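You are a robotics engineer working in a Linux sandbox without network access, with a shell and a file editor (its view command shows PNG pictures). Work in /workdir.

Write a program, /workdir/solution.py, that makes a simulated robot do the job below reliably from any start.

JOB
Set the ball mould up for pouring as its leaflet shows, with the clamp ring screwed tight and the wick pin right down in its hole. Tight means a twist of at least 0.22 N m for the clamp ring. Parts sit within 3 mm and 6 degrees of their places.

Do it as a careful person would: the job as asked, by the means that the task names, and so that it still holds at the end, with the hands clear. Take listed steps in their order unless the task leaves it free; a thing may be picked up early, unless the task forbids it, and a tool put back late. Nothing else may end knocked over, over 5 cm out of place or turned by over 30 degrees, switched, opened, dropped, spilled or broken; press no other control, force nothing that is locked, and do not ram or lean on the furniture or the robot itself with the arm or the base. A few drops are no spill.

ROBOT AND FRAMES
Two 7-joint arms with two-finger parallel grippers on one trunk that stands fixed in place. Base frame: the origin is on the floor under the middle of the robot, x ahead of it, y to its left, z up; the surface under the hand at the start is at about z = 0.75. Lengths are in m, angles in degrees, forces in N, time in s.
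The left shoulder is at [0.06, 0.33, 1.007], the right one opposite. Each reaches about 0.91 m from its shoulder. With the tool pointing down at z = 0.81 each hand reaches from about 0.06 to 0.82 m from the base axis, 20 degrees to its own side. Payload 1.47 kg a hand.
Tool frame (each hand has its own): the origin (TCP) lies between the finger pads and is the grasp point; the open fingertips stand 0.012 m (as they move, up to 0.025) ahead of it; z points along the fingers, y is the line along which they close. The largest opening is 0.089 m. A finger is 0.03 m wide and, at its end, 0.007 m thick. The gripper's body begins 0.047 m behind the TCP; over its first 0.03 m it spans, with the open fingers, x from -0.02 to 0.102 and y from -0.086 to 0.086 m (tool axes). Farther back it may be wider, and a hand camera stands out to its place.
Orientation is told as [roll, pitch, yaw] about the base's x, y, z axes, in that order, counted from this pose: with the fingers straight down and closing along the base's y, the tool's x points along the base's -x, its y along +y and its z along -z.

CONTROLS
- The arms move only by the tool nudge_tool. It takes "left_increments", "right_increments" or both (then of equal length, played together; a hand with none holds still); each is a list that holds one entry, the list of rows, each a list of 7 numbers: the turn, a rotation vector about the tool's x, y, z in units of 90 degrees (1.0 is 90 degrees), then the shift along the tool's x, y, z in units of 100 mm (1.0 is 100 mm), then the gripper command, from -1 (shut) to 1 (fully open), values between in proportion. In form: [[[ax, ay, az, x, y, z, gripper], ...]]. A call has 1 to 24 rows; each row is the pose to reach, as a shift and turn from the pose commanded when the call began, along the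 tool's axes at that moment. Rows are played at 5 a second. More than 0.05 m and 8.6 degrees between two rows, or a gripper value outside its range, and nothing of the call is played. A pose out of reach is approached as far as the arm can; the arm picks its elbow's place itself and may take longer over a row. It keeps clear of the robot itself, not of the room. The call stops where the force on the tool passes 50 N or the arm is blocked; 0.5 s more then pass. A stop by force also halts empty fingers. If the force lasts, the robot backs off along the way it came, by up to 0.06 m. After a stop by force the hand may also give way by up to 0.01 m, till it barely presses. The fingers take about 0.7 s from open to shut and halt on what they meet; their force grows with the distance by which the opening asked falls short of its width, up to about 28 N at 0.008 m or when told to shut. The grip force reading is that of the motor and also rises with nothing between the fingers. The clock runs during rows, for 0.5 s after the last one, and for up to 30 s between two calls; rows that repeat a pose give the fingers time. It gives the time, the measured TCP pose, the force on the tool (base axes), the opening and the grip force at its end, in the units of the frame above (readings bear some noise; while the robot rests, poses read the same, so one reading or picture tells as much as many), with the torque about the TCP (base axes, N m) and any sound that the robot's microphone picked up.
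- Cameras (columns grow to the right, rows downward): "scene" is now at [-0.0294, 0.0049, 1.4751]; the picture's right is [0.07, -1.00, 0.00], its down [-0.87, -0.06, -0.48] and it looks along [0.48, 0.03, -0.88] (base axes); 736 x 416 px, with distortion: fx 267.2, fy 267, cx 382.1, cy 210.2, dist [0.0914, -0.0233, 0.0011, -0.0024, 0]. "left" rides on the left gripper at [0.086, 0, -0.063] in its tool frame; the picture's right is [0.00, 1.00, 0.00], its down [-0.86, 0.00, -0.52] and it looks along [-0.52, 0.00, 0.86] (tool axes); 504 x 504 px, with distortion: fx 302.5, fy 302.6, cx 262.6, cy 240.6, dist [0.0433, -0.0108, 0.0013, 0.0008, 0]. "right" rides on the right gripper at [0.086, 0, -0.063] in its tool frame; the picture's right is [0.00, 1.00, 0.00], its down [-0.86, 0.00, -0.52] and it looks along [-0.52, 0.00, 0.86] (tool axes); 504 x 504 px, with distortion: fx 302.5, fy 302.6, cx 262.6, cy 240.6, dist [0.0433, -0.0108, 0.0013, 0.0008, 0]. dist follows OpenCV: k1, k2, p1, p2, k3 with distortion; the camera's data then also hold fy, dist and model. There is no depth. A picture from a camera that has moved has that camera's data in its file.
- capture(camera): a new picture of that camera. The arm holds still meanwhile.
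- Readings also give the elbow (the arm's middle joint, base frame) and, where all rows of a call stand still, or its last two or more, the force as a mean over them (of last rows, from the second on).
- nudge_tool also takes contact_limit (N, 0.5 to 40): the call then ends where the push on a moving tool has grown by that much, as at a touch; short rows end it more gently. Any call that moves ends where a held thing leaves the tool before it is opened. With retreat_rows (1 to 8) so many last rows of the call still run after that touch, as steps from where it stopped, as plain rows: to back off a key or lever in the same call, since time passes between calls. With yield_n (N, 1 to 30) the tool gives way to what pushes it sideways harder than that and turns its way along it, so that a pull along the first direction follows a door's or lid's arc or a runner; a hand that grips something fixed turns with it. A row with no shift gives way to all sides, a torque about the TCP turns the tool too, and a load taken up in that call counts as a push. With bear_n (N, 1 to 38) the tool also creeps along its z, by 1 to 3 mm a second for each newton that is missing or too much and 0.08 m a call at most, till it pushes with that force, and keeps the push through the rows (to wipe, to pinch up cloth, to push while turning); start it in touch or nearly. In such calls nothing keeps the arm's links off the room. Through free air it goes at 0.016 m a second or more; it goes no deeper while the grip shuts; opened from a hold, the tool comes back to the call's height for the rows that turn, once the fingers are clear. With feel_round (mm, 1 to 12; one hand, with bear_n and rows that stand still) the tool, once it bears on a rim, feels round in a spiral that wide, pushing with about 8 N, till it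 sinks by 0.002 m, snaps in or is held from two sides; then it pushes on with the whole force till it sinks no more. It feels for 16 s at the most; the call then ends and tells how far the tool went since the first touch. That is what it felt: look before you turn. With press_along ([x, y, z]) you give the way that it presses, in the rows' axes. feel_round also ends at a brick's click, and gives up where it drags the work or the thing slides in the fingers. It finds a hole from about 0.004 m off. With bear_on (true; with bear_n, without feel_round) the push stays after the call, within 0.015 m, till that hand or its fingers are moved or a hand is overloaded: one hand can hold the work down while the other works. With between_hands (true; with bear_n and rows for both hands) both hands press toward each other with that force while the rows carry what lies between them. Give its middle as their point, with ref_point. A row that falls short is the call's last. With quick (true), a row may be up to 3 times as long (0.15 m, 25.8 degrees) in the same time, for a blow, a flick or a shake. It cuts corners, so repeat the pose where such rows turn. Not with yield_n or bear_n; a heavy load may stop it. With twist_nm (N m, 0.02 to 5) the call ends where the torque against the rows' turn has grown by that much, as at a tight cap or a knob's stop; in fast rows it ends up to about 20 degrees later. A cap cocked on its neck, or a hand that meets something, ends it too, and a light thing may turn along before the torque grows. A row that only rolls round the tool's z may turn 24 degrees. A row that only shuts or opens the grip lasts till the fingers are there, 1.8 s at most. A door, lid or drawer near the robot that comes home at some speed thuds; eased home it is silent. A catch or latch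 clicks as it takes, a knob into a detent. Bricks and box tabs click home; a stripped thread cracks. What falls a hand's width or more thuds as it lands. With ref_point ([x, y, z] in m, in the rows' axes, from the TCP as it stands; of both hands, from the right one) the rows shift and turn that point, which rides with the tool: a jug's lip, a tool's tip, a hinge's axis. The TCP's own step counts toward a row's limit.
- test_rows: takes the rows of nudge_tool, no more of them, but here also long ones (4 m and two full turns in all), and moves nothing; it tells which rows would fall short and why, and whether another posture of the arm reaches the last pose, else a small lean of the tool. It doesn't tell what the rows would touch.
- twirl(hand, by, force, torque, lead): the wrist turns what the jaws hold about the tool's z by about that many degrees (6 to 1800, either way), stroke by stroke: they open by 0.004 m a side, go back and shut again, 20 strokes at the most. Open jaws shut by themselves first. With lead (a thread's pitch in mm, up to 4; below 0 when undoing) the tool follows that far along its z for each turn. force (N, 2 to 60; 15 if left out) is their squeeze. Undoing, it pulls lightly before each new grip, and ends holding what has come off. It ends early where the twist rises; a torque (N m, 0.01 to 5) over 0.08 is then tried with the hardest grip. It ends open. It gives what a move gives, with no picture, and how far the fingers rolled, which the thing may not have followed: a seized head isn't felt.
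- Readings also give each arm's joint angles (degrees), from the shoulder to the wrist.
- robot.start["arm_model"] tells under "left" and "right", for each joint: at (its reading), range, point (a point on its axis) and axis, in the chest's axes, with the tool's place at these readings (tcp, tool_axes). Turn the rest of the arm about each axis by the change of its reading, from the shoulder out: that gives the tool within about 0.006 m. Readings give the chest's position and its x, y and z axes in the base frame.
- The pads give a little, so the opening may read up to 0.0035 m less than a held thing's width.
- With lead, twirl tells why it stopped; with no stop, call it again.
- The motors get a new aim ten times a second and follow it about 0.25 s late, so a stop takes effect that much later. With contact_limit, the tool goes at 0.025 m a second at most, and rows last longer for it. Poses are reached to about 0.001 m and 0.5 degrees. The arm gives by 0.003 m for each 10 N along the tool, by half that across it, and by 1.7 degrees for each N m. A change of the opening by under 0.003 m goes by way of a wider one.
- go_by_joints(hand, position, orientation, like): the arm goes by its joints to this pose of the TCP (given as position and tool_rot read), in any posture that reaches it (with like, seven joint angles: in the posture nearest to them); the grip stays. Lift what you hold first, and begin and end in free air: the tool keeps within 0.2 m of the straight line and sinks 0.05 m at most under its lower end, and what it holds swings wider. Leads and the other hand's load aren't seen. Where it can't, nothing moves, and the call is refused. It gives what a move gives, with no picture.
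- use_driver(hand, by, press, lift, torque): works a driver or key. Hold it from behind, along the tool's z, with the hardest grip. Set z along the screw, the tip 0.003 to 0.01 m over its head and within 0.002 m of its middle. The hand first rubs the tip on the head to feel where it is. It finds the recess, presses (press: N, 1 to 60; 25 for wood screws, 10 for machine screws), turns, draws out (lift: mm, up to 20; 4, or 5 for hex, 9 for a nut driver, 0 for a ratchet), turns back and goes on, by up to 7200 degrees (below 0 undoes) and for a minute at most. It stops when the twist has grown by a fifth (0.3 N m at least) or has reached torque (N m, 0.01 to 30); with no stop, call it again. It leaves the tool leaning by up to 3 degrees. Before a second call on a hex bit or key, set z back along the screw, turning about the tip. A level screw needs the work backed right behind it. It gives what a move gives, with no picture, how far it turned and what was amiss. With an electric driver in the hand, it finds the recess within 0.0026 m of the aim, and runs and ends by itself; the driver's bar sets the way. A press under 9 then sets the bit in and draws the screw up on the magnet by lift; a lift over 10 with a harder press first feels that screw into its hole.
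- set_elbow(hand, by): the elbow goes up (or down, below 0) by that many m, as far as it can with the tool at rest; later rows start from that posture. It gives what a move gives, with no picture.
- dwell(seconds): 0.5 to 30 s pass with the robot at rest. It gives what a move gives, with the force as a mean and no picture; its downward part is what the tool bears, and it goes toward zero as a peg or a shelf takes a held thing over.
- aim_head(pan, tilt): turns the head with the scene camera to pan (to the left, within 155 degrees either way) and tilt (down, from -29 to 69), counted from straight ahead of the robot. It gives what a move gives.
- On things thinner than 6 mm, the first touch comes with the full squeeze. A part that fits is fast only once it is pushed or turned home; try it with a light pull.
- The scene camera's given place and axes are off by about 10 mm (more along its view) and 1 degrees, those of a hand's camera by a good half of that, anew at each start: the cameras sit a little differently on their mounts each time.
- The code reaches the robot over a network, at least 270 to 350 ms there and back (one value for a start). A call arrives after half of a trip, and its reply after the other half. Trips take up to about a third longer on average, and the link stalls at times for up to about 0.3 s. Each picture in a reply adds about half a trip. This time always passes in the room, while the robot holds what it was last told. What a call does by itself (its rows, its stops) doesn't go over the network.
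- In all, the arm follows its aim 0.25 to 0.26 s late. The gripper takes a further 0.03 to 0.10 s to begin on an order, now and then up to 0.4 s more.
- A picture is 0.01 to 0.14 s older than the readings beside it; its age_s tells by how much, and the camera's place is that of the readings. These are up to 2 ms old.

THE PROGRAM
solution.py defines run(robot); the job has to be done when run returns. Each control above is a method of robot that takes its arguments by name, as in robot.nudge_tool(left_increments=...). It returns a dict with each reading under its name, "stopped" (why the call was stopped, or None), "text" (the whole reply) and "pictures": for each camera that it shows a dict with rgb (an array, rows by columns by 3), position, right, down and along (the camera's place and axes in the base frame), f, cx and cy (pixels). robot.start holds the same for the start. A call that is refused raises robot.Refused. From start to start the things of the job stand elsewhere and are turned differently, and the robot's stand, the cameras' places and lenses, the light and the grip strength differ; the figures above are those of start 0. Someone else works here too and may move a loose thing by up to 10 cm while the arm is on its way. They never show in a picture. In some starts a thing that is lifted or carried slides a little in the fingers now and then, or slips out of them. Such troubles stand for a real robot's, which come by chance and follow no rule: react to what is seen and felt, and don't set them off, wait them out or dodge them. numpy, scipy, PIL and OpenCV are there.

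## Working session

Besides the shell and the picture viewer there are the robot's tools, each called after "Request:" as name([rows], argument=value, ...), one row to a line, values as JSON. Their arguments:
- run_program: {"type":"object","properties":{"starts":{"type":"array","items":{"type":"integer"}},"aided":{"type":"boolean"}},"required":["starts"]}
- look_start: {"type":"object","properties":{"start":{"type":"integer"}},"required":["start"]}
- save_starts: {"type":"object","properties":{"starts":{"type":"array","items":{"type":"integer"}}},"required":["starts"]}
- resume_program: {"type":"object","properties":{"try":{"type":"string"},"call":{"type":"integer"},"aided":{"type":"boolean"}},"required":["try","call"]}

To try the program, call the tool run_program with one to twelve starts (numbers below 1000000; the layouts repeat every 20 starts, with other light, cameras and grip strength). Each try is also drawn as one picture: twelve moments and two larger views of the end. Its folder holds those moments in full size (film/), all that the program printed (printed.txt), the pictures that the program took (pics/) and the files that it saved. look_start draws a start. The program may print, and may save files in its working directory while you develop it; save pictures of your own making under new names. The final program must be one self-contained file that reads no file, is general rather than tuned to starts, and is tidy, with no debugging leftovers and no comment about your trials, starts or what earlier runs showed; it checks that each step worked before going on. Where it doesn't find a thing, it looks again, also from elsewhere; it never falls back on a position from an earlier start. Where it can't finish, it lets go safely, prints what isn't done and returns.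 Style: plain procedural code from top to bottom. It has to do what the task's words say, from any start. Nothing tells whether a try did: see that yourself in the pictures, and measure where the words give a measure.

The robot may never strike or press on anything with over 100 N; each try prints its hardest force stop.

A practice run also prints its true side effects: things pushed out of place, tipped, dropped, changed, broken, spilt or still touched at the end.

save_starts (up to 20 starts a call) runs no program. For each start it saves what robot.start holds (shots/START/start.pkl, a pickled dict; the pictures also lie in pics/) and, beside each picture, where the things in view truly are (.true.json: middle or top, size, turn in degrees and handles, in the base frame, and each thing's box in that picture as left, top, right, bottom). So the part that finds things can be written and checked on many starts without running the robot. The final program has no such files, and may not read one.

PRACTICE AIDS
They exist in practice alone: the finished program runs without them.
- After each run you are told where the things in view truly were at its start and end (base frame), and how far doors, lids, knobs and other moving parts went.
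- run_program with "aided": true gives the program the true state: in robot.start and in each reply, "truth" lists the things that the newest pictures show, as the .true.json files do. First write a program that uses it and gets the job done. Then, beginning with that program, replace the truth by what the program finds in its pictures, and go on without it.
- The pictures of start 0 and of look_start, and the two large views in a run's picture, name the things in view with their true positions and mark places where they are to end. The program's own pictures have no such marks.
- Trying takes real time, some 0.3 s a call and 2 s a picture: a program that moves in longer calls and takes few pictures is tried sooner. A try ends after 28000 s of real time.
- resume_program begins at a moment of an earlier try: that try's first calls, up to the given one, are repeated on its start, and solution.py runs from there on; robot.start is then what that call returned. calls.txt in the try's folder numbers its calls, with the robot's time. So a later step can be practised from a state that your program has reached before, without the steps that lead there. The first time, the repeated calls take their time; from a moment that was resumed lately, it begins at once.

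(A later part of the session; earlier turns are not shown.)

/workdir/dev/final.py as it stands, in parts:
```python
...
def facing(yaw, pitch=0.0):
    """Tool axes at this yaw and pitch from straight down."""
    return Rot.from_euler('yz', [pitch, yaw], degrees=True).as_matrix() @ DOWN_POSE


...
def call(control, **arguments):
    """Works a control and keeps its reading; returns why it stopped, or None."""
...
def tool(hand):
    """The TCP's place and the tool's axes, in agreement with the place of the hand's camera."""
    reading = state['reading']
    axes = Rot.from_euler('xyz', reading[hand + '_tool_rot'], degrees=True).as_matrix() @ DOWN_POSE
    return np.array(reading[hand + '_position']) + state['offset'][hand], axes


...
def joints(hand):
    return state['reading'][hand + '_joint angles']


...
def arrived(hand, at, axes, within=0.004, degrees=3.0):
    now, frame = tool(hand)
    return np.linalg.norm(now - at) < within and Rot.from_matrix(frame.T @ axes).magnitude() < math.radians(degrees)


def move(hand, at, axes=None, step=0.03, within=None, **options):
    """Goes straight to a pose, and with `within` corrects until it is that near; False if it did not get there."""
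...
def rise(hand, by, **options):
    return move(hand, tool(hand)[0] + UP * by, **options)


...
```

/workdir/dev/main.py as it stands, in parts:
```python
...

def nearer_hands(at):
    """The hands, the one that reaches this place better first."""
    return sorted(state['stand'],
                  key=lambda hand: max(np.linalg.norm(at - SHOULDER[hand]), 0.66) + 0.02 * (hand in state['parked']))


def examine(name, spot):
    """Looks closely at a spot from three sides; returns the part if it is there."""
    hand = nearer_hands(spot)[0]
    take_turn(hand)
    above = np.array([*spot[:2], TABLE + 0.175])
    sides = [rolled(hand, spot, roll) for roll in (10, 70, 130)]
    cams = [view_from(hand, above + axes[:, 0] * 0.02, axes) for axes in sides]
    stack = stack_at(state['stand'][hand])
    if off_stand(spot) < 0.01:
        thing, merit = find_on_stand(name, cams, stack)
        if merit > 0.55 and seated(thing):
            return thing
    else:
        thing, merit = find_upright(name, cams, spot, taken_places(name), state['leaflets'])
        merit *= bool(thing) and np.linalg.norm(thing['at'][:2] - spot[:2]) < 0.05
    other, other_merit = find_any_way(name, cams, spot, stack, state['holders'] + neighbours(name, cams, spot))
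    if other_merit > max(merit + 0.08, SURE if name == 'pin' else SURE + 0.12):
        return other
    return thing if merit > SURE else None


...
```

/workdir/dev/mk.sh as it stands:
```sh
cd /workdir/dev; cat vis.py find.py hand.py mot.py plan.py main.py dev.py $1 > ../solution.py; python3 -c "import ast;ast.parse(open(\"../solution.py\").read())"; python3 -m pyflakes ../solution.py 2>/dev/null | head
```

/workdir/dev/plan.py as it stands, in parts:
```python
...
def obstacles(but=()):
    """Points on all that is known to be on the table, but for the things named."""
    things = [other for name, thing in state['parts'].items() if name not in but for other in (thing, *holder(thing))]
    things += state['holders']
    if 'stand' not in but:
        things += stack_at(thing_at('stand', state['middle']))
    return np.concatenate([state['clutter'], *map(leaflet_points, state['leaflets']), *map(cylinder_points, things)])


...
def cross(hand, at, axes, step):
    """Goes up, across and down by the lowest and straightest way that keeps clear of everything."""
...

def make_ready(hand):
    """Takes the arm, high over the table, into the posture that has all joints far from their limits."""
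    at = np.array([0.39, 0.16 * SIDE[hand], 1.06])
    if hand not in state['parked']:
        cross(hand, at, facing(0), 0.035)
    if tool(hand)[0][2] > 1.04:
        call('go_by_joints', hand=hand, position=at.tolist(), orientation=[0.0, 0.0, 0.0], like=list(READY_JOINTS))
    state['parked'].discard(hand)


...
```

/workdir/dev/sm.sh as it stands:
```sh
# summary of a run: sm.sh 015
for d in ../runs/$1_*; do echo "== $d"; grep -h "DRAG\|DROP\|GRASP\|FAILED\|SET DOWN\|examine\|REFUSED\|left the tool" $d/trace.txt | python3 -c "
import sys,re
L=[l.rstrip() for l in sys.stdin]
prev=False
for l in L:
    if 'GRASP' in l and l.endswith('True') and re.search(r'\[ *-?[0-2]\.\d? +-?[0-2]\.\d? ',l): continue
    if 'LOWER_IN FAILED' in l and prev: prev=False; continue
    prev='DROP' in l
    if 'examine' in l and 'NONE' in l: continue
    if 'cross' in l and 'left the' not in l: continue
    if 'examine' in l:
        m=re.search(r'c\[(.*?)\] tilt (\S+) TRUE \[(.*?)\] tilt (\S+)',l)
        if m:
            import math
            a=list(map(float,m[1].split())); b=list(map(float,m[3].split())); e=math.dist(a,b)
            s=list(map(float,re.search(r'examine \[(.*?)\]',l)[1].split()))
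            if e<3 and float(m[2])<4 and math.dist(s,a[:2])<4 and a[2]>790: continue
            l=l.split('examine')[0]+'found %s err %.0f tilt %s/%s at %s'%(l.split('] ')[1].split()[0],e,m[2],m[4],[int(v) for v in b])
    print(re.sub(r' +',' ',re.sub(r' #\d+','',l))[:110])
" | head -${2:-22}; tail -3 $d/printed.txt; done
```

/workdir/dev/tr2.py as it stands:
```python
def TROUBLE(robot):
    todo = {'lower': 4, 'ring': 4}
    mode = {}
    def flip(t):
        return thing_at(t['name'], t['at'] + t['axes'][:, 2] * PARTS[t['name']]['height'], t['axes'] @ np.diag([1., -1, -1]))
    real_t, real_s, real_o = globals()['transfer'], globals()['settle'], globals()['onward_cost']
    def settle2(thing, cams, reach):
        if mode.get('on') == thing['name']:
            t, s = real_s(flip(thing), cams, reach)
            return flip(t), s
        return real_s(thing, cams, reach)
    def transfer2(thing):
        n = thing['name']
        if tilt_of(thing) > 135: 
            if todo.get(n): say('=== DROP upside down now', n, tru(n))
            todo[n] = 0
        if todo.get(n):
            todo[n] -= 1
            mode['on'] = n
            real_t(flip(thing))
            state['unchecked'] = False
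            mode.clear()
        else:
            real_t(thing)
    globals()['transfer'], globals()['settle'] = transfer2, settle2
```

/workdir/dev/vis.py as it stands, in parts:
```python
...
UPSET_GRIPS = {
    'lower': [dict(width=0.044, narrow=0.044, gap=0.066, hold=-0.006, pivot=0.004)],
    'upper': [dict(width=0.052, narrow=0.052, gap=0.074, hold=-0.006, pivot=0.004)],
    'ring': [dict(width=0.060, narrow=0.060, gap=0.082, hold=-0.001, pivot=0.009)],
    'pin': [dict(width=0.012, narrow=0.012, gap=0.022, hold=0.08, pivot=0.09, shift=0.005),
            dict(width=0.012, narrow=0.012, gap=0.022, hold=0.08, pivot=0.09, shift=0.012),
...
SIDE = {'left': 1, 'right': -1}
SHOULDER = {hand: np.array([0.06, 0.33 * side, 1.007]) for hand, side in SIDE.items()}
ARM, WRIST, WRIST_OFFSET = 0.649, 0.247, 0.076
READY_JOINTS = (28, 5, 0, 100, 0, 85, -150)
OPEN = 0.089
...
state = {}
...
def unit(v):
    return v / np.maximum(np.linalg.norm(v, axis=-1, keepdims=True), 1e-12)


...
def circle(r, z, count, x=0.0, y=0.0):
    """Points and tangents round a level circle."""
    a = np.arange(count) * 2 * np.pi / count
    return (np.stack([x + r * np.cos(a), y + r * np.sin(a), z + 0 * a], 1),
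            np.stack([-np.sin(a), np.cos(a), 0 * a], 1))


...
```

```bash
cd /workdir/dev; sed -n 36,90p ../runs/025_start4/trace.txt | cut -c1-330
```

```text
238 #90 GRASP lower right [  0. -36. -30.] 0.00 cost 79 False
267 #92    go_by_joints  right ['make_ready', 'take_turn'] [ 390.2 -160.5 1060.4] [-0.1, 0.1, -0.2] F [0.1, 0.3, -0.3] w 88.80 | None  [  48.  -22.  -17.  122.   -6.   79. -147.]
274 #93   cross False right ['pick', 'transfer', 'transfer2'] [270.7 297.9 868.1] [  2.7 -14.2   6.5] [ 79.  54.   7.  56. -37.  87. -60.]
276 #95   settle lower c[326.8 283.1 770.5] tilt 0.0 0.79 TRUE [326. 283. 770.] tilt 0
288 #102 PICK FAILED lower (66, 66, 89)
291 #104   cross False right ['take_turn', 'examine', 'search'] [ 280. -400. 1080.] [   6.8  690.1 -164.3] [ 63.  66.  59.  42. -81. 110. -58.]
291 #105    go_by_joints  left ['make_ready', 'take_turn'] [ 389.7  160.5 1060.4] [0.1, -0.1, 0.0] F [0.4, -0.5, 0.2] w 88.50 | None  [  47.  -22.  -17.  122.   -6.   79. -147.]
297 #106   cross False left ['view_from', 'examine', 'search'] [306.2 281.9 925. ] [ 18.3 -26.8  42.2] [  76.  -61.  -45.  148.  -38.   85. -126.]
300 #107   cross False left ['travel', 'view_from', 'examine'] [ 390.  160. 1060.] [-4.   5.9 -6.7] [  94.  -40.  -49.  123.  -29.   86. -126.]
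300 #108    go_by_joints  left ['make_ready', 'travel'] [ 390.1  159.8 1059.1] [0.1, 0.0, 0.0] F [0.4, 0.3, -0.6] w 88.50 | None  [  47.  -22.  -16.  123.   -6.   79. -147.]
304 #109   cross False left ['view_from', 'examine', 'search'] [306.2 281.9 925. ] [ 23.2 -34.7  46.8] [  69.  -53.  -40.  148.  -32.   80. -132.]
308 #111   cross False left ['view_from', 'examine', 'search'] [316.1 264.5 925. ] [ 9.8  8.4 12.5] [ 96. -89. -55. 146. -55. 107. -55.]
308 #113    nudge_tool  left ['cross', 'travel'] [327.2 274.8 949.5] [3.1, 5.4, 57.2] F [3.4, -2.3, 0.3] w 88.40 | the force on the tool passed its limit at 70 N (the readings are from after the stop) (hand on the other arm); the comm  
311 #113   cross False left ['view_from', 'examine', 'search'] [336.1 264.4 925. ] [-9.1  9.4 24.3] [ 116. -111.  -46.  141.  -60.  132.  -40.]
315 #115    go_by_joints  left ['make_ready', 'travel'] [ 389.2  160.5 1060.1] [-0.1, 0.0, -0.1] F [0.1, -0.3, 1.1] w 88.80 | None  [  48.  -22.  -17.  123.   -6.   79. -147.]
320 #116   cross False left ['view_from', 'examine', 'search'] [336.1 264.4 925. ] [ 14.9 -28.3  37. ] [ 26. -33.  -7. 148.  -4.  65. -71.]
320 #117     find_upright lower c[326.1 281.9 770.5] tilt 0.0 0.73 TRUE [326. 283. 770.] tilt 0
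320 #117     find_any_way lower c[326.2 282.  770.4] tilt 0.5 0.73 TRUE [326. 283. 770.] tilt 0
320 #117   examine [326.2 281.8] lower c[326.1 281.9 770.5] tilt 0.0 TRUE [326. 283. 770.] tilt 0
320 #117 GRASP lower left [   0.  -36. -170.] 0.00 cost 92 False
353 #120   settle lower c[326.6 281.9 770.5] tilt 0.0 0.82 TRUE [326. 283. 770.] tilt 0
357 #122   settle lower c[326.3 282.1 770.5] tilt 0.0 0.81 TRUE [326. 283. 770.] tilt 0
360 #124   settle lower c[326.6 282.1 770.5] tilt 0.0 0.68 TRUE [326. 283. 770.] tilt 0
371 #131 PICK FAILED lower (52, 66, 89)
377 #133    nudge_tool  left ['cross', 'travel'] [305.8 273.9 923.1] [2.7, 0.9, 7.9] F [-0.4, -0.5, 0.5] w 88.90 | the force on the tool passed its limit at 54 N (the readings are from after the stop) (hand on the other arm); the comma  
379 #133   cross False left ['view_from', 'examine', 'search'] [306.1 282.  925. ] [-0.5 -9.1 -2.1] [ 98. -94. -54. 152. -58. 113. -98.]
383 #135   cross False left ['view_from', 'examine', 'search'] [316.  264.7 925. ] [ 8.3 10.2 10.1] [ 90. -84. -55. 148. -53. 101. -60.]
383 #137    nudge_tool  left ['cross', 'travel'] [327.3 276.9 957.1] [2.5, 5.0, 56.3] F [2.3, 0.9, 0.6] w 89.00 | the force on the tool passed its limit at 68 N (the readings are from after the stop) (hand on the other arm); the comm  
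385 #137   cross False left ['view_from', 'examine', 'search'] [336.  264.6 925. ] [-8.9 11.4 31.9] [ 92. -82. -53. 144. -49. 103. -60.]
385 #138     find_upright lower c[326.  282.3 770.5] tilt 0.0 0.50 TRUE [326. 283. 770.] tilt 0
385 #138     find_any_way lower c[326.9 287.5 762.8] tilt 164.9 0.51 TRUE [326. 283. 770.] tilt 0
385 #138   examine [326.1 281.9] lower c[326.  282.3 770.5] tilt 0.0 TRUE [326. 283. 770.] tilt 0
385 #138 GRASP lower right [ 0.  0. 50.] 0.03 cost 0 True
410 #139   cross False left ['take_turn', 'transfer', 'transfer2'] [ 280.  400. 1080.] [ 13.6 -45.3 -42.5] [ 87. -88. -36. 138. -43. 121. -83.]
412 #140   cross False right ['pick', 'transfer', 'transfer2'] [326.  282.3 876. ] [-41.3  20.1  41.5] [ 59.  63.  58.  53. -82. 103. -44.]
413 #141   cross False right ['travel', 'pick', 'transfer'] [ 390. -160. 1060.] [-103.3  449.  -137.5] [ 54.  59.  60.  61. -80. 102. -43.]
414 #142   cross False right ['pick', 'transfer', 'transfer2'] [326.  282.3 876. ] [-38.2   6.5  47. ] [ 53.  59.  60.  61. -80. 102. -43.]
415 #144   settle lower c[326.7 283.6 770.5] tilt 0.0 0.75 TRUE [326. 283. 770.] tilt 0
425 #151 PICK FAILED lower (74, 74, 89)
426 #152   cross False right ['take_turn', 'examine', 'search'] [ 280. -400. 1080.] [   8.4  688.9 -158.4] [ 53.  59.  61.  62. -80. 101. -43.]
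427 #153   cross False left ['view_from', 'examine', 'search'] [306.  282.4 925. ] [-12.5  72.2 112.7] [ 87. -88. -36. 138. -43. 121. -83.]
430 #154   cross True left ['travel', 'view_from', 'examine'] [ 390.  160. 1060.] [1.3 1.2 0.9] [ 125.  -69.  -52.  117.  -52.  110. -103.]
430 #155    go_by_joints  left ['make_ready', 'travel'] [ 389.7  159.9 1059.5] [-0.1, 0.2, 0.1] F [-0.3, 0.6, -1.0] w 89.00 | None  [  48.  -22.  -17.  122.   -6.   79. -147.]
436 #156   cross False left ['view_from', 'examine', 'search'] [306.  282.4 925. ] [ 2.7 -6.3  8.9] [  78.  -68.  -49.  153.  -45.   90. -119.]
440 #158   cross False left ['view_from', 'examine', 'search'] [315.9 265.  925. ] [ 9.6 17.1  5.3] [ 76. -73. -53. 153. -48.  87. -74.]
440 #159    nudge_tool  left ['cross', 'make_ready'] [328.6 270.2 938.3] [-2.0, 3.2, 47.7] F [0.8, 2.4, 0.6] w 88.90 | the force on the tool passed its limit at 50 N (the readings are from after the stop) (hand on the other arm); the comma  
441 #159   cross False left ['travel', 'view_from', 'examine'] [ 390.  160. 1060.] [ -61.6  109.2 -121.9] [ 80. -73. -53. 151. -47.  88. -75.]
443 #160   cross False left ['view_from', 'examine', 'search'] [315.9 265.  925. ] [ 4.4 -1.4  5.8] [ 79. -68. -51. 152. -46.  87. -62.]
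443 #162    nudge_tool  left ['cross', 'travel'] [331.4 278.6 967.2] [-0.9, 4.0, 89.4] F [1.5, 0.9, 0.8] w 88.80 | the force on the tool passed its limit at 66 N (the readings are from after the stop) (hand on the other arm); the comm  
446 #162   cross False left ['view_from', 'examine', 'search'] [335.9 265.  925. ] [-4.7 12.7 42. ] [ 71. -66. -46. 149. -39.  84. -41.]
446 #163     find_upright lower c[326.2 282.4 770.5] tilt 0.0 0.53 TRUE [326. 283. 770.] tilt 0
446 #163     find_any_way lower c[326.3 282.4 770.2] tilt 0.4 0.52 TRUE [326. 283. 770.] tilt 0
446 #163   examine [326.  282.3] lower c[326.2 282.4 770.5] tilt 0.0 TRUE [326. 283. 770.] tilt 0
446 #163 GRASP lower right [ 0.  0. 10.] 0.03 cost 13 True
475 #164   cross False left ['take_turn', 'transfer', 'transfer2'] [ 280.  400. 1080.] [-4.4 -2.   3.3] [  78.  -83.  -31.  131.  -39.  124. -104.]
```

View /workdir/runs/025_start4/film.png

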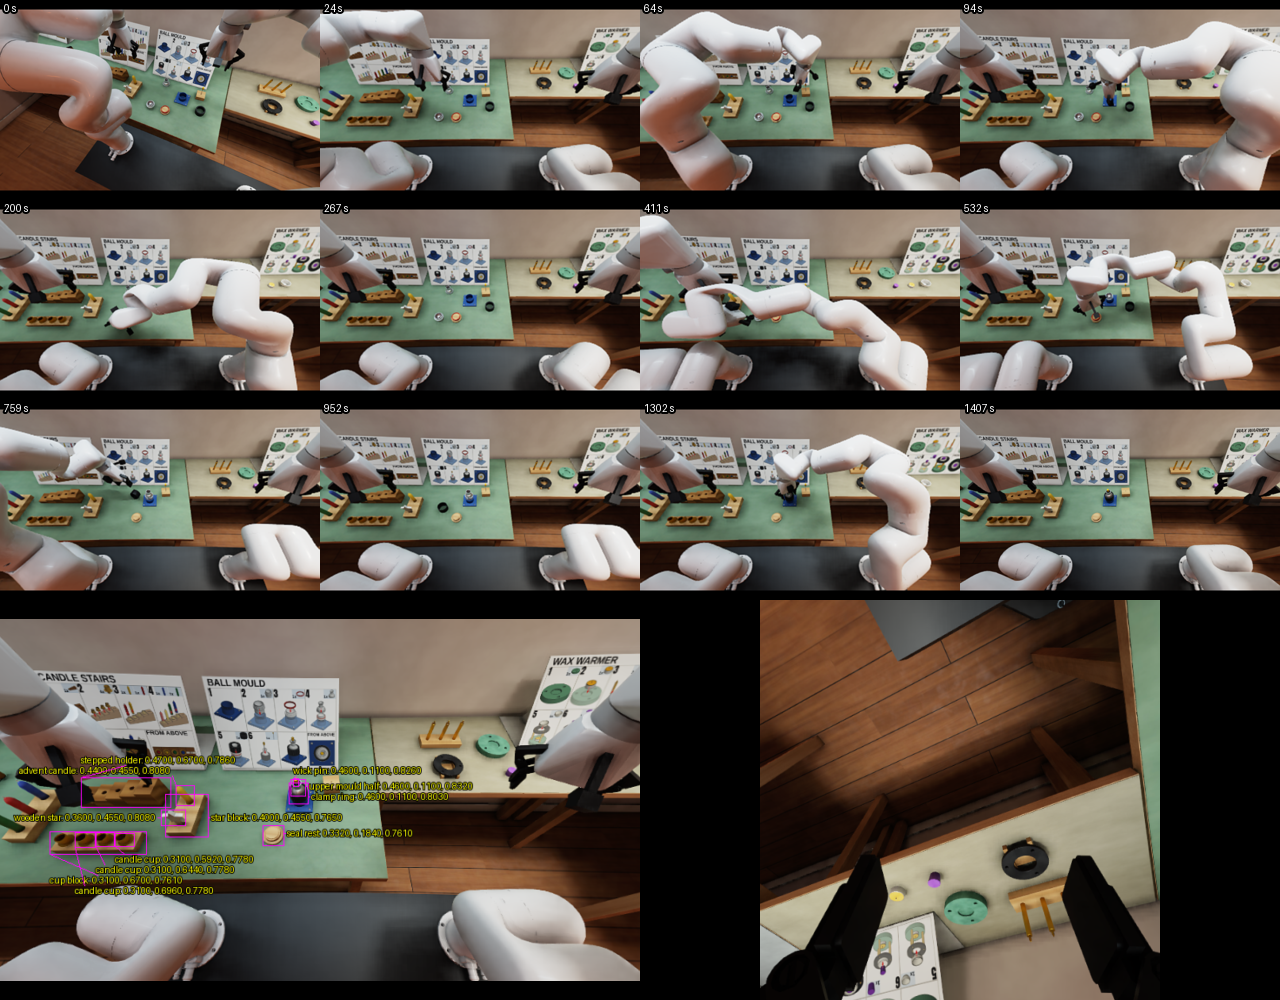

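```bash
cd /workdir/dev; python3 - <<'E'
p=open('plan.py').read()
i=p.index('def make_ready(hand):')
p=p[:i]+'''def withdraw(hand, at, axes):
    """Crosses to a pose high over the table; a hand that is hemmed in first backs toward the open. True if it got near."""
    for _ in range(3):
        cross(hand, at, axes, 0.04)
        if arrived(hand, at, axes, 0.05, 30):
            return True
        now = tool(hand)[0]
        move(hand, now + unit((READY_AT[hand] - now) * [1, 1, 0]) * 0.08, contact_limit=5)
    return False


def make_ready(hand):
    """Takes the arm, high over the table, into the posture that has all joints far from their limits."""
    if hand not in state['parked']:
        withdraw(hand, READY_AT[hand], facing(0))
    if tool(hand)[0][2] > 1.02:
        call('go_by_joints', hand=hand, position=READY_AT[hand].tolist(), orientation=[0.0] * 3, like=list(READY_JOINTS))
    state['parked'].discard(hand)


def travel(hand, at, axes, step=0.035):
    """Crosses to a pose, and sorts the arm's posture out where it has wound itself up; True if it got there."""
    there = cross(hand, at, axes, step)
    stuck = not state['reading']['stopped'] and not arrived(hand, at, axes, 0.02, 10)
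    if stuck or abs(joints(hand)[0]) > (150 if state['load'] else 110) or abs(joints(hand)[4]) > 160:
        make_ready(hand)
        there = cross(hand, at, axes, step)
    return there


def park(hand):
    """Takes the hand up and aside, out of the other's way; True if it is there."""
    for attempt in range(2):
        if hand in state['parked']:
            break
        if attempt:
            make_ready(hand)
        elif tool(hand)[0][2] < 0.92:
            rise(hand, 0.92 - tool(hand)[0][2])
        if withdraw(hand, PARK_AT[hand], facing(65 * SIDE[hand])):
            state['parked'].add(hand)
    return hand in state['parked']


def take_turn(hand):
    """Parks the other hand and brings this one out."""
    other = 'left' if hand == 'right' else 'right'
    if not park(other):
        raise RuntimeError(f'the {other} arm could not be drawn back')
    if hand in state['parked']:
        make_ready(hand)
'''
p=p.replace('''    """Points on all that is known to be on the table, but for the things named."""''','''    """Points on the robot's shoulders and on all that is known to be on the table, but for the things named."""''')
p=p.replace('''    return np.concatenate([state['clutter'], *map(leaflet_points, state['leaflets']), *map(cylinder_points, things)])''',
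'''    shoulders = [at + circle(0.08, z, 16)[0] for at in SHOULDER.values() for z in (-0.1, -0.05, 0.0, 0.05)]
    return np.concatenate([state['clutter'], *map(leaflet_points, state['leaflets']), *map(cylinder_points, things),
                           *shoulders])''')
open('plan.py','w').write(p)
v=open('vis.py').read()
v=v.replace('''READY_JOINTS = (''','''PARK_AT = {hand: np.array([0.26, 0.55 * side, 1.08]) for hand, side in SIDE.items()}
READY_AT = {hand: np.array([0.39, 0.16 * side, 1.06]) for hand, side in SIDE.items()}
READY_JOINTS = (''')
open('vis.py','w').write(v)
m=open('main.py').read()
old=m[m.index('def nearer_hands(at):'):m.index('def examine(')]
new='''def nearer_hands(at):
    """The hands, the one that reaches this place more easily first."""
    def cost(hand):
        far = np.linalg.norm(at - SHOULDER[hand])
        return max(far - 0.66, 2 * (0.42 - far), 0) + 0.02 * (hand in state['parked'])

    return sorted(state['stand'], key=cost)


'''
m=m.replace(old,new)
open('main.py','w').write(m)
t=open('tr2.py').read()
t=t.replace("            real_t(flip(thing))\n","""            keep = UPSET_GRIPS['lower']
            UPSET_GRIPS['lower'] = [dict(width=0.052, narrow=0.044, gap=0.074, hold=0.002, pivot=0.012)]
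            real_t(flip(thing))
            UPSET_GRIPS['lower'] = keep
""").replace("{'lower': 4, 'ring': 4}","{'lower': 4}")
open('tr2.py','w').write(t)
E
sh mk.sh tr2.py
```

```text
(no output)
```

Request:
run_program(starts=[4,6,9,24], aided=true)

```text
start 4: the program ran to its end; ended at 853 s after 332 calls; force stops 0; side effects: none; picture: runs/026_start4/film.png
truly, at the start (base frame, m): lower mould half middle [0.326, 0.282, 0.77], turned 159.0 degrees; upper mould half middle [0.54, 0.261, 0.774], turned 3.0 degrees; mould seal middle [0.332, 0.184, 0.77], turned 83.0 degrees; wick pin middle [0.521, 0.004, 0.807], turned 94.0 degrees; clamp ring middle [0.405, -0.023, 0.767], turned -126.0 degrees; advent candle middle [0.44, 0.455, 0.808], turned 90.0 degrees; wooden star middle [0.36, 0.455, 0.808], turned -90.0 degrees; star block middle [0.4, 0.455, 0.765], turned -90.0 degrees; stepped holder middle [0.47, 0.67, 0.786], turned -90.0 degrees; candle cup middle [0.31, 0.592, 0.778], turned 90.0 degrees; pin block middle [0.521, 0.003, 0.767], turned -86.0 degrees; candle cup middle [0.31, 0.644, 0.778], turned 90.0 degrees; cup block middle [0.31, 0.67, 0.761], turned -90.0 degrees; candle stairs leaflet middle [0.688, 0.67, 0.883], turned -90.0 degrees; ball mould leaflet middle [0.692, 0.189, 0.883], turned -90.0 degrees; seal rest middle [0.332, 0.184, 0.761], turned 83.0 degrees
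truly, at the end (base frame, m): upper mould half middle [0.46, 0.111, 0.832], turned -16.0 degrees; wick pin middle [0.46, 0.109, 0.826], turned 102.0 degrees; clamp ring middle [0.46, 0.11, 0.803], turned -131.0 degrees; wooden star middle [0.36, 0.455, 0.808], turned -90.0 degrees; candle cup middle [0.31, 0.592, 0.778], turned 90.0 degrees; candle cup middle [0.31, 0.644, 0.778], turned 90.0 degrees; candle cup middle [0.31, 0.696, 0.778], turned 90.0 degrees; advent candle middle [0.44, 0.455, 0.808], turned 90.0 degrees; cup block middle [0.31, 0.67, 0.761], turned -90.0 degrees; star block middle [0.4, 0.455, 0.765], turned -90.0 degrees; candle cup middle [0.31, 0.748, 0.778], turned 90.0 degrees; stepped holder middle [0.47, 0.67, 0.786], turned -90.0 degrees; advent candle middle [0.345, 0.885, 0.808], turned 90.0 degrees
The mould is set up.

start 6: the program ran to its end; ended at 865 s after 350 calls; force stops 0; side effects: none; picture: runs/026_start6/film.png
truly, at the start (base frame, m): lower mould half middle [0.513, -0.04, 0.77], turned 50.0 degrees; upper mould half middle [0.501, 0.063, 0.774], turned -129.0 degrees; mould seal middle [0.636, 0.126, 0.77], turned 66.0 degrees; wick pin middle [0.582, -0.111, 0.807], turned 25.0 degrees; clamp ring middle [0.461, -0.145, 0.767], turned -104.0 degrees; pin block middle [0.581, -0.112, 0.767], turned -155.0 degrees; seal rest middle [0.636, 0.126, 0.761], turned 66.0 degrees; dish ring middle [0.382, -0.481, 0.768], turned -115.0 degrees; ring rest middle [0.382, -0.481, 0.757], turned -135.0 degrees; warmer leg middle [0.509, -0.538, 0.81], turned 45.0 degrees
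truly, at the end (base frame, m): lower mould half middle [0.651, 0.0, 0.793], turned 68.0 degrees; upper mould half middle [0.651, 0.0, 0.832], turned -129.0 degrees; wick pin middle [0.651, 0.001, 0.826], turned -40.0 degrees; clamp ring middle [0.651, 0.0, 0.803], turned -99.0 degrees; dish ring middle [0.382, -0.481, 0.768], turned -115.0 degrees; warmer leg middle [0.474, -0.573, 0.81], turned 45.0 degrees; ring rest middle [0.382, -0.481, 0.757], turned -135.0 degrees; warmer leg middle [0.509, -0.538, 0.81], turned 45.0 degrees; leg block middle [0.474, -0.573, 0.761], turned -135.0 degrees
The mould is set up.

start 9: the program ran to its end; ended at 1856 s after 681 calls; force stops 0; side effects: none; picture: runs/026_start9/film.png
truly, at the start (base frame, m): lower mould half middle [0.351, -0.023, 0.77], turned 32.0 degrees; upper mould half middle [0.576, -0.166, 0.774], turned 137.0 degrees; mould seal middle [0.341, 0.094, 0.77], turned 101.0 degrees; wick pin middle [0.482, -0.116, 0.807], turned 126.0 degrees; clamp ring middle [0.304, -0.171, 0.767], turned 57.0 degrees; pin block middle [0.483, -0.116, 0.767], turned -54.0 degrees; seal rest middle [0.341, 0.094, 0.761], turned 101.0 degrees; wooden star middle [0.36, 0.355, 0.808], turned -90.0 degrees; advent candle middle [0.44, 0.355, 0.808], turned 90.0 degrees; ball mould leaflet middle [0.653, 0.106, 0.883], turned -94.0 degrees; star block middle [0.4, 0.355, 0.765], turned -90.0 degrees
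truly, at the end (base frame, m): lower mould half middle [0.46, 0.01, 0.793], turned -145.0 degrees; upper mould half middle [0.46, 0.01, 0.832], turned 60.0 degrees; wick pin middle [0.461, 0.009, 0.826], turned 125.0 degrees; clamp ring middle [0.46, 0.01, 0.803], turned 63.0 degrees; candle cup middle [0.31, 0.544, 0.778], turned 90.0 degrees; candle cup middle [0.31, 0.596, 0.778], turned 90.0 degrees; candle cup middle [0.31, 0.492, 0.778], turned 90.0 degrees; candle cup middle [0.31, 0.648, 0.778], turned 90.0 degrees; cup block middle [0.31, 0.57, 0.761], turned -90.0 degrees; wooden star middle [0.36, 0.355, 0.808], turned -90.0 degrees; stepped holder middle [0.47, 0.57, 0.786], turned -90.0 degrees; advent candle middle [0.345, 0.785, 0.808], turned 90.0 degrees; advent candle middle [0.44, 0.355, 0.808], turned 90.0 degrees; advent candle middle [0.4, 0.785, 0.808], turned 90.0 degrees; star block middle [0.4, 0.355, 0.765], turned -90.0 degrees; advent candle middle [0.455, 0.785, 0.808], turned 90.0 degrees
The mould is set up.

start 24: the program ran to its end; ended at 872 s after 345 calls; force stops 0; side effects: none; picture: runs/026_start24/film.png
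truly, at the start (base frame, m): lower mould half middle [0.326, 0.282, 0.77], turned 159.0 degrees; upper mould half middle [0.54, 0.26, 0.774], turned 3.0 degrees; mould seal middle [0.332, 0.184, 0.77], turned 83.0 degrees; wick pin middle [0.521, 0.004, 0.807], turned 94.0 degrees; clamp ring middle [0.405, -0.023, 0.767], turned -126.0 degrees; advent candle middle [0.44, 0.455, 0.808], turned 90.0 degrees; wooden star middle [0.36, 0.455, 0.808], turned -90.0 degrees; pin block middle [0.521, 0.003, 0.767], turned -86.0 degrees; star block middle [0.4, 0.455, 0.765], turned -90.0 degrees; ball mould leaflet middle [0.692, 0.189, 0.883], turned -90.0 degrees; seal rest middle [0.332, 0.184, 0.761], turned 83.0 degrees; stepped holder middle [0.47, 0.67, 0.786], turned -90.0 degrees; candle cup middle [0.31, 0.592, 0.778], turned 90.0 degrees; candle cup middle [0.31, 0.644, 0.778], turned 90.0 degrees; candle stairs leaflet middle [0.689, 0.67, 0.883], turned -90.0 degrees; cup block middle [0.31, 0.67, 0.761], turned -90.0 degrees
truly, at the end (base frame, m): lower mould half middle [0.46, 0.11, 0.793], turned 153.0 degrees; upper mould half middle [0.46, 0.11, 0.832], turned -16.0 degrees; wick pin middle [0.461, 0.109, 0.826], turned 106.0 degrees; clamp ring middle [0.46, 0.11, 0.803], turned -130.0 degrees; wooden star middle [0.36, 0.455, 0.808], turned -90.0 degrees; candle cup middle [0.31, 0.592, 0.778], turned 90.0 degrees; candle cup middle [0.31, 0.644, 0.778], turned 90.0 degrees; candle cup middle [0.31, 0.696, 0.778], turned 90.0 degrees; cup block middle [0.31, 0.67, 0.761], turned -90.0 degrees; advent candle middle [0.44, 0.455, 0.808], turned 90.0 degrees; star block middle [0.4, 0.455, 0.765], turned -90.0 degrees; candle cup middle [0.31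, 0.748, 0.778], turned 90.0 degrees; stepped holder middle [0.47, 0.67, 0.786], turned -90.0 degrees; advent candle middle [0.345, 0.885, 0.808], turned 90.0 degrees
The mould is set up.
```

```bash
cd /workdir/dev; sh sm.sh 026 70; grep -h "cross False" ../runs/026_*/trace.txt | cut -c1-170 | head -50
```

```text
== ../runs/026_start24
99 GRASP lower right [ -0. -36. 40.] 0.01 cost 55 False
151 nudge_tool right ['cross', 'travel'] [325. 273.9 865.6] [3.8, -37.0, 32.9] F [0.5, -0.2, 0.9] w 31.60 | th
154 SET DOWN lower c[330.8 278.2 847.2] tilt 176.8 TRUE [333. 278. 770.] tilt 0 [3.8, -37.0, 32.9]
170 found lower err 1 tilt 0.0/0 at [333, 278, 770]
170 GRASP lower right [ -0. -36. 40.] 0.01 cost 56 False
215 nudge_tool right ['cross', 'travel'] [329.9 253.6 866.2] [16.2, -36.8, 12.2] F [0.2, 0.4, 0.7] w 31.80 | t
218 SET DOWN lower c[336.1 259.7 848.6] tilt 167.0 TRUE [379. 210. 770.] tilt 180 [16.2, -36.8, 12.2]
234 found lower err 1 tilt 180.0/180 at [379, 210, 770]
234 === DROP upside down now lower TRUE [379. 210. 770.] tilt 180
234 GRASP lower right [ 0. -36. 30.] 0.00 cost 55 False
294 SET DOWN lower c[337.3 70.6 775.5] tilt 89.2 TRUE [337. 71. 776.] tilt 88 [0.3, 54.7, 175.0]
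316 found lower err 1 tilt 79.0/79 at [330, 59, 775]
316 GRASP lower right [ 0. -12. 161.7] 0.03 cost 19 False
364 SET DOWN lower c[340.2 69.5 771.8] tilt 11.9 TRUE [340. 70. 772.] tilt 4 [0.0, 55.1, -175.0]
392 found lower err 1 tilt 0.0/0 at [340, 70, 770]
The mould is set up.
== ../runs/026_start4
96 GRASP lower right [ -0. -36. 40.] 0.01 cost 55 False
155 SET DOWN lower c[339. 71.5 774.5] tilt 89.2 TRUE [338. 71. 776.] tilt 89 [-0.3, 55.1, -175.3]
177 found lower err 1 tilt 79.0/79 at [343, 74, 775]
177 GRASP lower right [ 0. -12. -176.1] 0.03 cost 24 False
221 SET DOWN lower c[339.7 70.8 777.7] tilt 34.0 TRUE [340. 70. 779.] tilt 149 [0.0, 55.2, -175.2]
250 found lower err 1 tilt 180.0/180 at [317, 64, 770]
250 === DROP upside down now lower TRUE [317. 64. 770.] tilt 180
250 GRASP lower right [ -0. -36. 10.] 0.00 cost 54 False
298 SET DOWN lower c[337.3 71.7 775.4] tilt 88.9 TRUE [337. 71. 775.] tilt 88 [-0.9, 55.1, 174.5]
320 found lower err 1 tilt 79.0/79 at [334, 68, 774]
320 GRASP lower right [ 0. -12. -178.4] 0.03 cost 19 False
367 SET DOWN lower c[340.6 71.8 776.2] tilt 12.1 TRUE [340. 71. 774.] tilt 12 [-0.2, 55.1, -174.8]
395 found lower err 1 tilt 0.0/0 at [340, 71, 770]
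The mould is set up.
== ../runs/026_start6
70 GRASP lower right [ 0. -36. 0.] 0.01 cost 56 False
122 SET DOWN lower c[448.3 -38.2 773.5] tilt 89.0 TRUE [449. -38. 775.] tilt 90 [-0.3, 55.1, 146.3]
145 found lower err 1 tilt 79.0/79 at [453, -41, 775]
145 GRASP lower right [ 10. -12. 146.6] 0.03 cost 25 False
193 SET DOWN lower c[449.3 -41. 778.6] tilt 34.5 TRUE [450. -41. 779.] tilt 147 [-0.1, 54.9, 156.7]
214 found lower err 1 tilt 180.0/180 at [423, -36, 770]
214 === DROP upside down now lower TRUE [423. -36. 770.] tilt 180
214 GRASP lower right [ 0. -36. -10.] 0.00 cost 54 False
250 PICK FAILED lower (66, 66, 89)
259 found lower err 1 tilt 180.0/180 at [470, -4, 770]
259 GRASP lower right [ 0. -36. 20.] 0.00 cost 55 False
317 SET DOWN lower c[428.8 -17.8 775.1] tilt 89.2 TRUE [429. -17. 775.] tilt 89 [0.2, 54.8, 140.1]
339 found lower err 1 tilt 79.0/79 at [426, -14, 775]
339 GRASP lower right [ 0. -12. 139.4] 0.03 cost 20 False
385 SET DOWN lower c[451.1 -39.5 774.1] tilt 11.5 TRUE [453. -39. 774.] tilt 11 [0.4, 55.2, 156.7]
413 found lower err 1 tilt 0.0/0 at [451, -39, 770]
786 GRASP pin right [ -1.1 12.4 -13.6] 0.09 cost 2 True
The mould is set up.
== ../runs/026_start9
64 GRASP lower right [ 0. -36. -20.] 0.01 cost 54 False
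117 SET DOWN lower c[357.4 -49. 773.3] tilt 89.4 TRUE [358. -49. 776.] tilt 89 [0.2, 54.8, 153.4]
139 found lower err 0 tilt 79.0/79 at [361, -50, 775]
139 GRASP lower right [ 0. 0. 154.3] 0.03 cost 27 False
188 SET DOWN lower c[361.1 -31.4 778.2] tilt 46.3 TRUE [361. -30. 779.] tilt 133 [-0.3, 54.8, -65.2]
239 found lower err 1 tilt 0.0/0 at [330, 38, 770]
239 GRASP lower left [ -0. -36. 70.] 0.01 cost 56 False
298 nudge_tool left ['cross', 'travel'] [338.5 -28.9 849.8] [-27.6, 42.4, 174.6] F [-0.5, 0.3, -0.4] w 31.80 |
305 SET DOWN lower c[354.5 -21.8 840.1] tilt 97.5 TRUE [395. 65. 774.] tilt 79 [-27.6, 42.4, 174.6]
359 found lower err 2 tilt 79.0/79 at [395, 65, 774]
359 GRASP lower left [ 0. -24. 102.3] 0.03 cost 25 False
417 SET DOWN lower c[359.2 -31.2 771.2] tilt 21.8 TRUE [360. -30. 777.] tilt 158 [0.5, 55.1, -159.5]
439 found lower err 2 tilt 176.3/180 at [348, -33, 770]
439 GRASP lower right [ 3.6 -37.3 -31.6] 0.00 cost 52 False
493 SET DOWN lower c[358.9 -47.8 774.4] tilt 85.0 TRUE [358. -47. 776.] tilt 85 [0.8, 55.1, 153.9]
515 found lower err 1 tilt 79.0/79 at [358, -44, 775]
515 GRASP lower right [ 0. 0. 152.9] 0.03 cost 20 False
564 SET DOWN lower c[478.2 112.2 777.2] tilt 23.9 TRUE [479. 112. 777.] tilt 20 [0.5, 54.9, 136.9]
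585 found lower err 1 tilt 0.0/0 at [476, 114, 770]
631 nudge_tool right ['cross', 'travel'] [460.6 8.8 862.5] [0.0, 0.0, 9.9] F [0.1, -0.6, -0.3] w 31.90 | the h
634 LOWER_IN FAILED lower 31.90
683 found lower err 2 tilt 0.4/0 at [469, 79, 770]
860 nudge_tool right ['cross', 'travel'] [ 575.4 -164.2 984. ] [-0.7, -0.1, 90.0] F [-0.6, -0.7, 2.1] w 18.20 
863 LOWER_IN FAILED upper 18.20
923 found upper err 1 tilt 105.5/106 at [454, -184, 771]
963 GRASP upper right [ 0. 36. -101.3] 0.05 cost 74 False
994 DRAG done TRUE [ 454. -171. 771.] tilt 106
1012 found upper err 1 tilt 105.5/106 at [454, -171, 771]
1012 GRASP upper right [ 0. -36. -101.9] 0.05 cost 135 False
1069 DRAG done TRUE [ 404. -141. 771.] tilt 106
1088 found upper err 0 tilt 105.5/106 at [404, -141, 771]
1088 GRASP upper left [ 0. 36. -124.6] 0.05 cost 88 False
1145 DRAG done TRUE [ 417. -147. 771.] tilt 106
1156 found upper err 1 tilt 105.5/106 at [417, -147, 771]
1156 GRASP upper left [ 0. -24. -132.8] 0.05 cost 140 False
1208 DRAG done TRUE [ 424. -142. 771.] tilt 106
1218 found upper err 1 tilt 105.5/106 at [424, -142, 771]
1218 GRASP upper right [ 19.2 -0.9 -129.4] 0.05 cost 142 False
1278 DRAG done TRUE [ 424. -128. 771.] tilt 106
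1286 found upper err 1 tilt 105.5/106 at [424, -128, 771]
1286 GRASP upper right [ 0. -24. -146.5] 0.05 cost 136 False
1340 DRAG done TRUE [407. -93. 771.] tilt 106
1348 found upper err 0 tilt 105.5/106 at [407, -93, 771]
1348 GRASP upper left [ 0. 36. -167.2] 0.05 cost 99 False
1426 SET DOWN upper c[460. 130.6 779.2] tilt 86.3 TRUE [462. 136. 777.] tilt 86 [-0.1, 55.0, 63.4]
1443 found upper err 1 tilt 105.5/105 at [458, 134, 770]
1474 GRASP upper left [ 0. 0. 59.4] 0.05 cost 29 False
1503 SET DOWN upper c[459.1 128.2 785.7] tilt 50.4 TRUE [458. 129. 785.] tilt 50 [0.0, 55.1, 63.5]
1519 found upper err 1 tilt 0.0/0 at [470, 154, 774]
The mould is set up.
29 #11   cross False left ['view_from', 'calibrate_hand', 'survey'] [382.  109.7 910. ] [-0.7  3.9 -3.5] [ 44. -17.  -3. 148. -28.  42. -99.]
34 #13   cross False left ['view_from', 'calibrate_hand', 'survey'] [442.   69.7 900. ] [ 3.  -3.1  0.3] [ 146.  -54.  -90.  109.  -50.   87. -149.]
42 #16   cross False left ['view_from', 'calibrate_hand', 'survey'] [442.   69.7 900. ] [-3.4  0.6  2.4] [ 146.  -62.  -85.  110.  -56.   93. -145.]
71 #28   cross False left ['park', 'take_turn', 'calibrate_hand'] [ 260.  550. 1080.] [1.  1.2 3.8] [  22.  -54.  -40.  126.  -32.   99. -125.]
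154 #63   cross False right ['set_down', 'transfer', 'transfer2'] [319.2  67.4 812.2] [  6.2 205.8  53.3] [ 60.  29.   9. 106. -62.  23. -94.]
218 #90   cross False right ['set_down', 'transfer', 'transfer2'] [319.4  67.5 812.7] [ 10.8 185.5  53.4] [ 65.  26.   0. 111. -68.  19. -71.]
872 #345   cross False left ['park', 'run', 'run'] [ 260.  550. 1080.] [-3.1  2.5  0.1] [  -6.  -42.  -28.  129.  -18.   90. -142.]
70 #28   cross False left ['park', 'take_turn', 'calibrate_hand'] [ 260.  550. 1080.] [-0.6 -2.4  3.9] [  21.  -55.  -39.  126.  -32.  100. -125.]
793 #313   cross False left ['park', 'take_turn', 'transfer'] [ 260.  550. 1080.] [-0.3  1.2  4.9] [  -7.  -41.  -27.  128.  -18.   90. -142.]
305 #118   cross False left ['set_down', 'transfer', 'transfer2'] [341.7 -40.  812.9] [-2.4 10.8 36.6] [ 71.  18.   2. 123. -53.  68. 112.]
634 #241   cross False right ['see_load', 'hover_over', 'lower_in'] [460.5  10.5 846.6] [-0.7 -1.5 16. ] [  -2.   24.   47.  112.  -22.   53. -134.]
863 #352   cross False right ['see_load', 'hover_over', 'lower_in'] [459.4  10.3 882.6] [ 115.3 -174.3  101.5] [ 19.  13.  -2.  99.   0.  68. 108.]
1382 #487   cross False right ['park', 'take_turn', 'transfer'] [ 260. -550. 1080.] [-0.9 -4.1  1.5] [  42.  -71.  -42.  124.  -44.  113. -110.]
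```

```bash
cd /workdir/dev; sh mk.sh; mkdir -p old/v15; cp vis.py find.py hand.py mot.py plan.py main.py dev.py old/v15/; df -h /workdir | tail -1; du -sh ../runs
```

```text
/dev/vda        252G  8.2G   73G  11% /
6.8G	../runs
```

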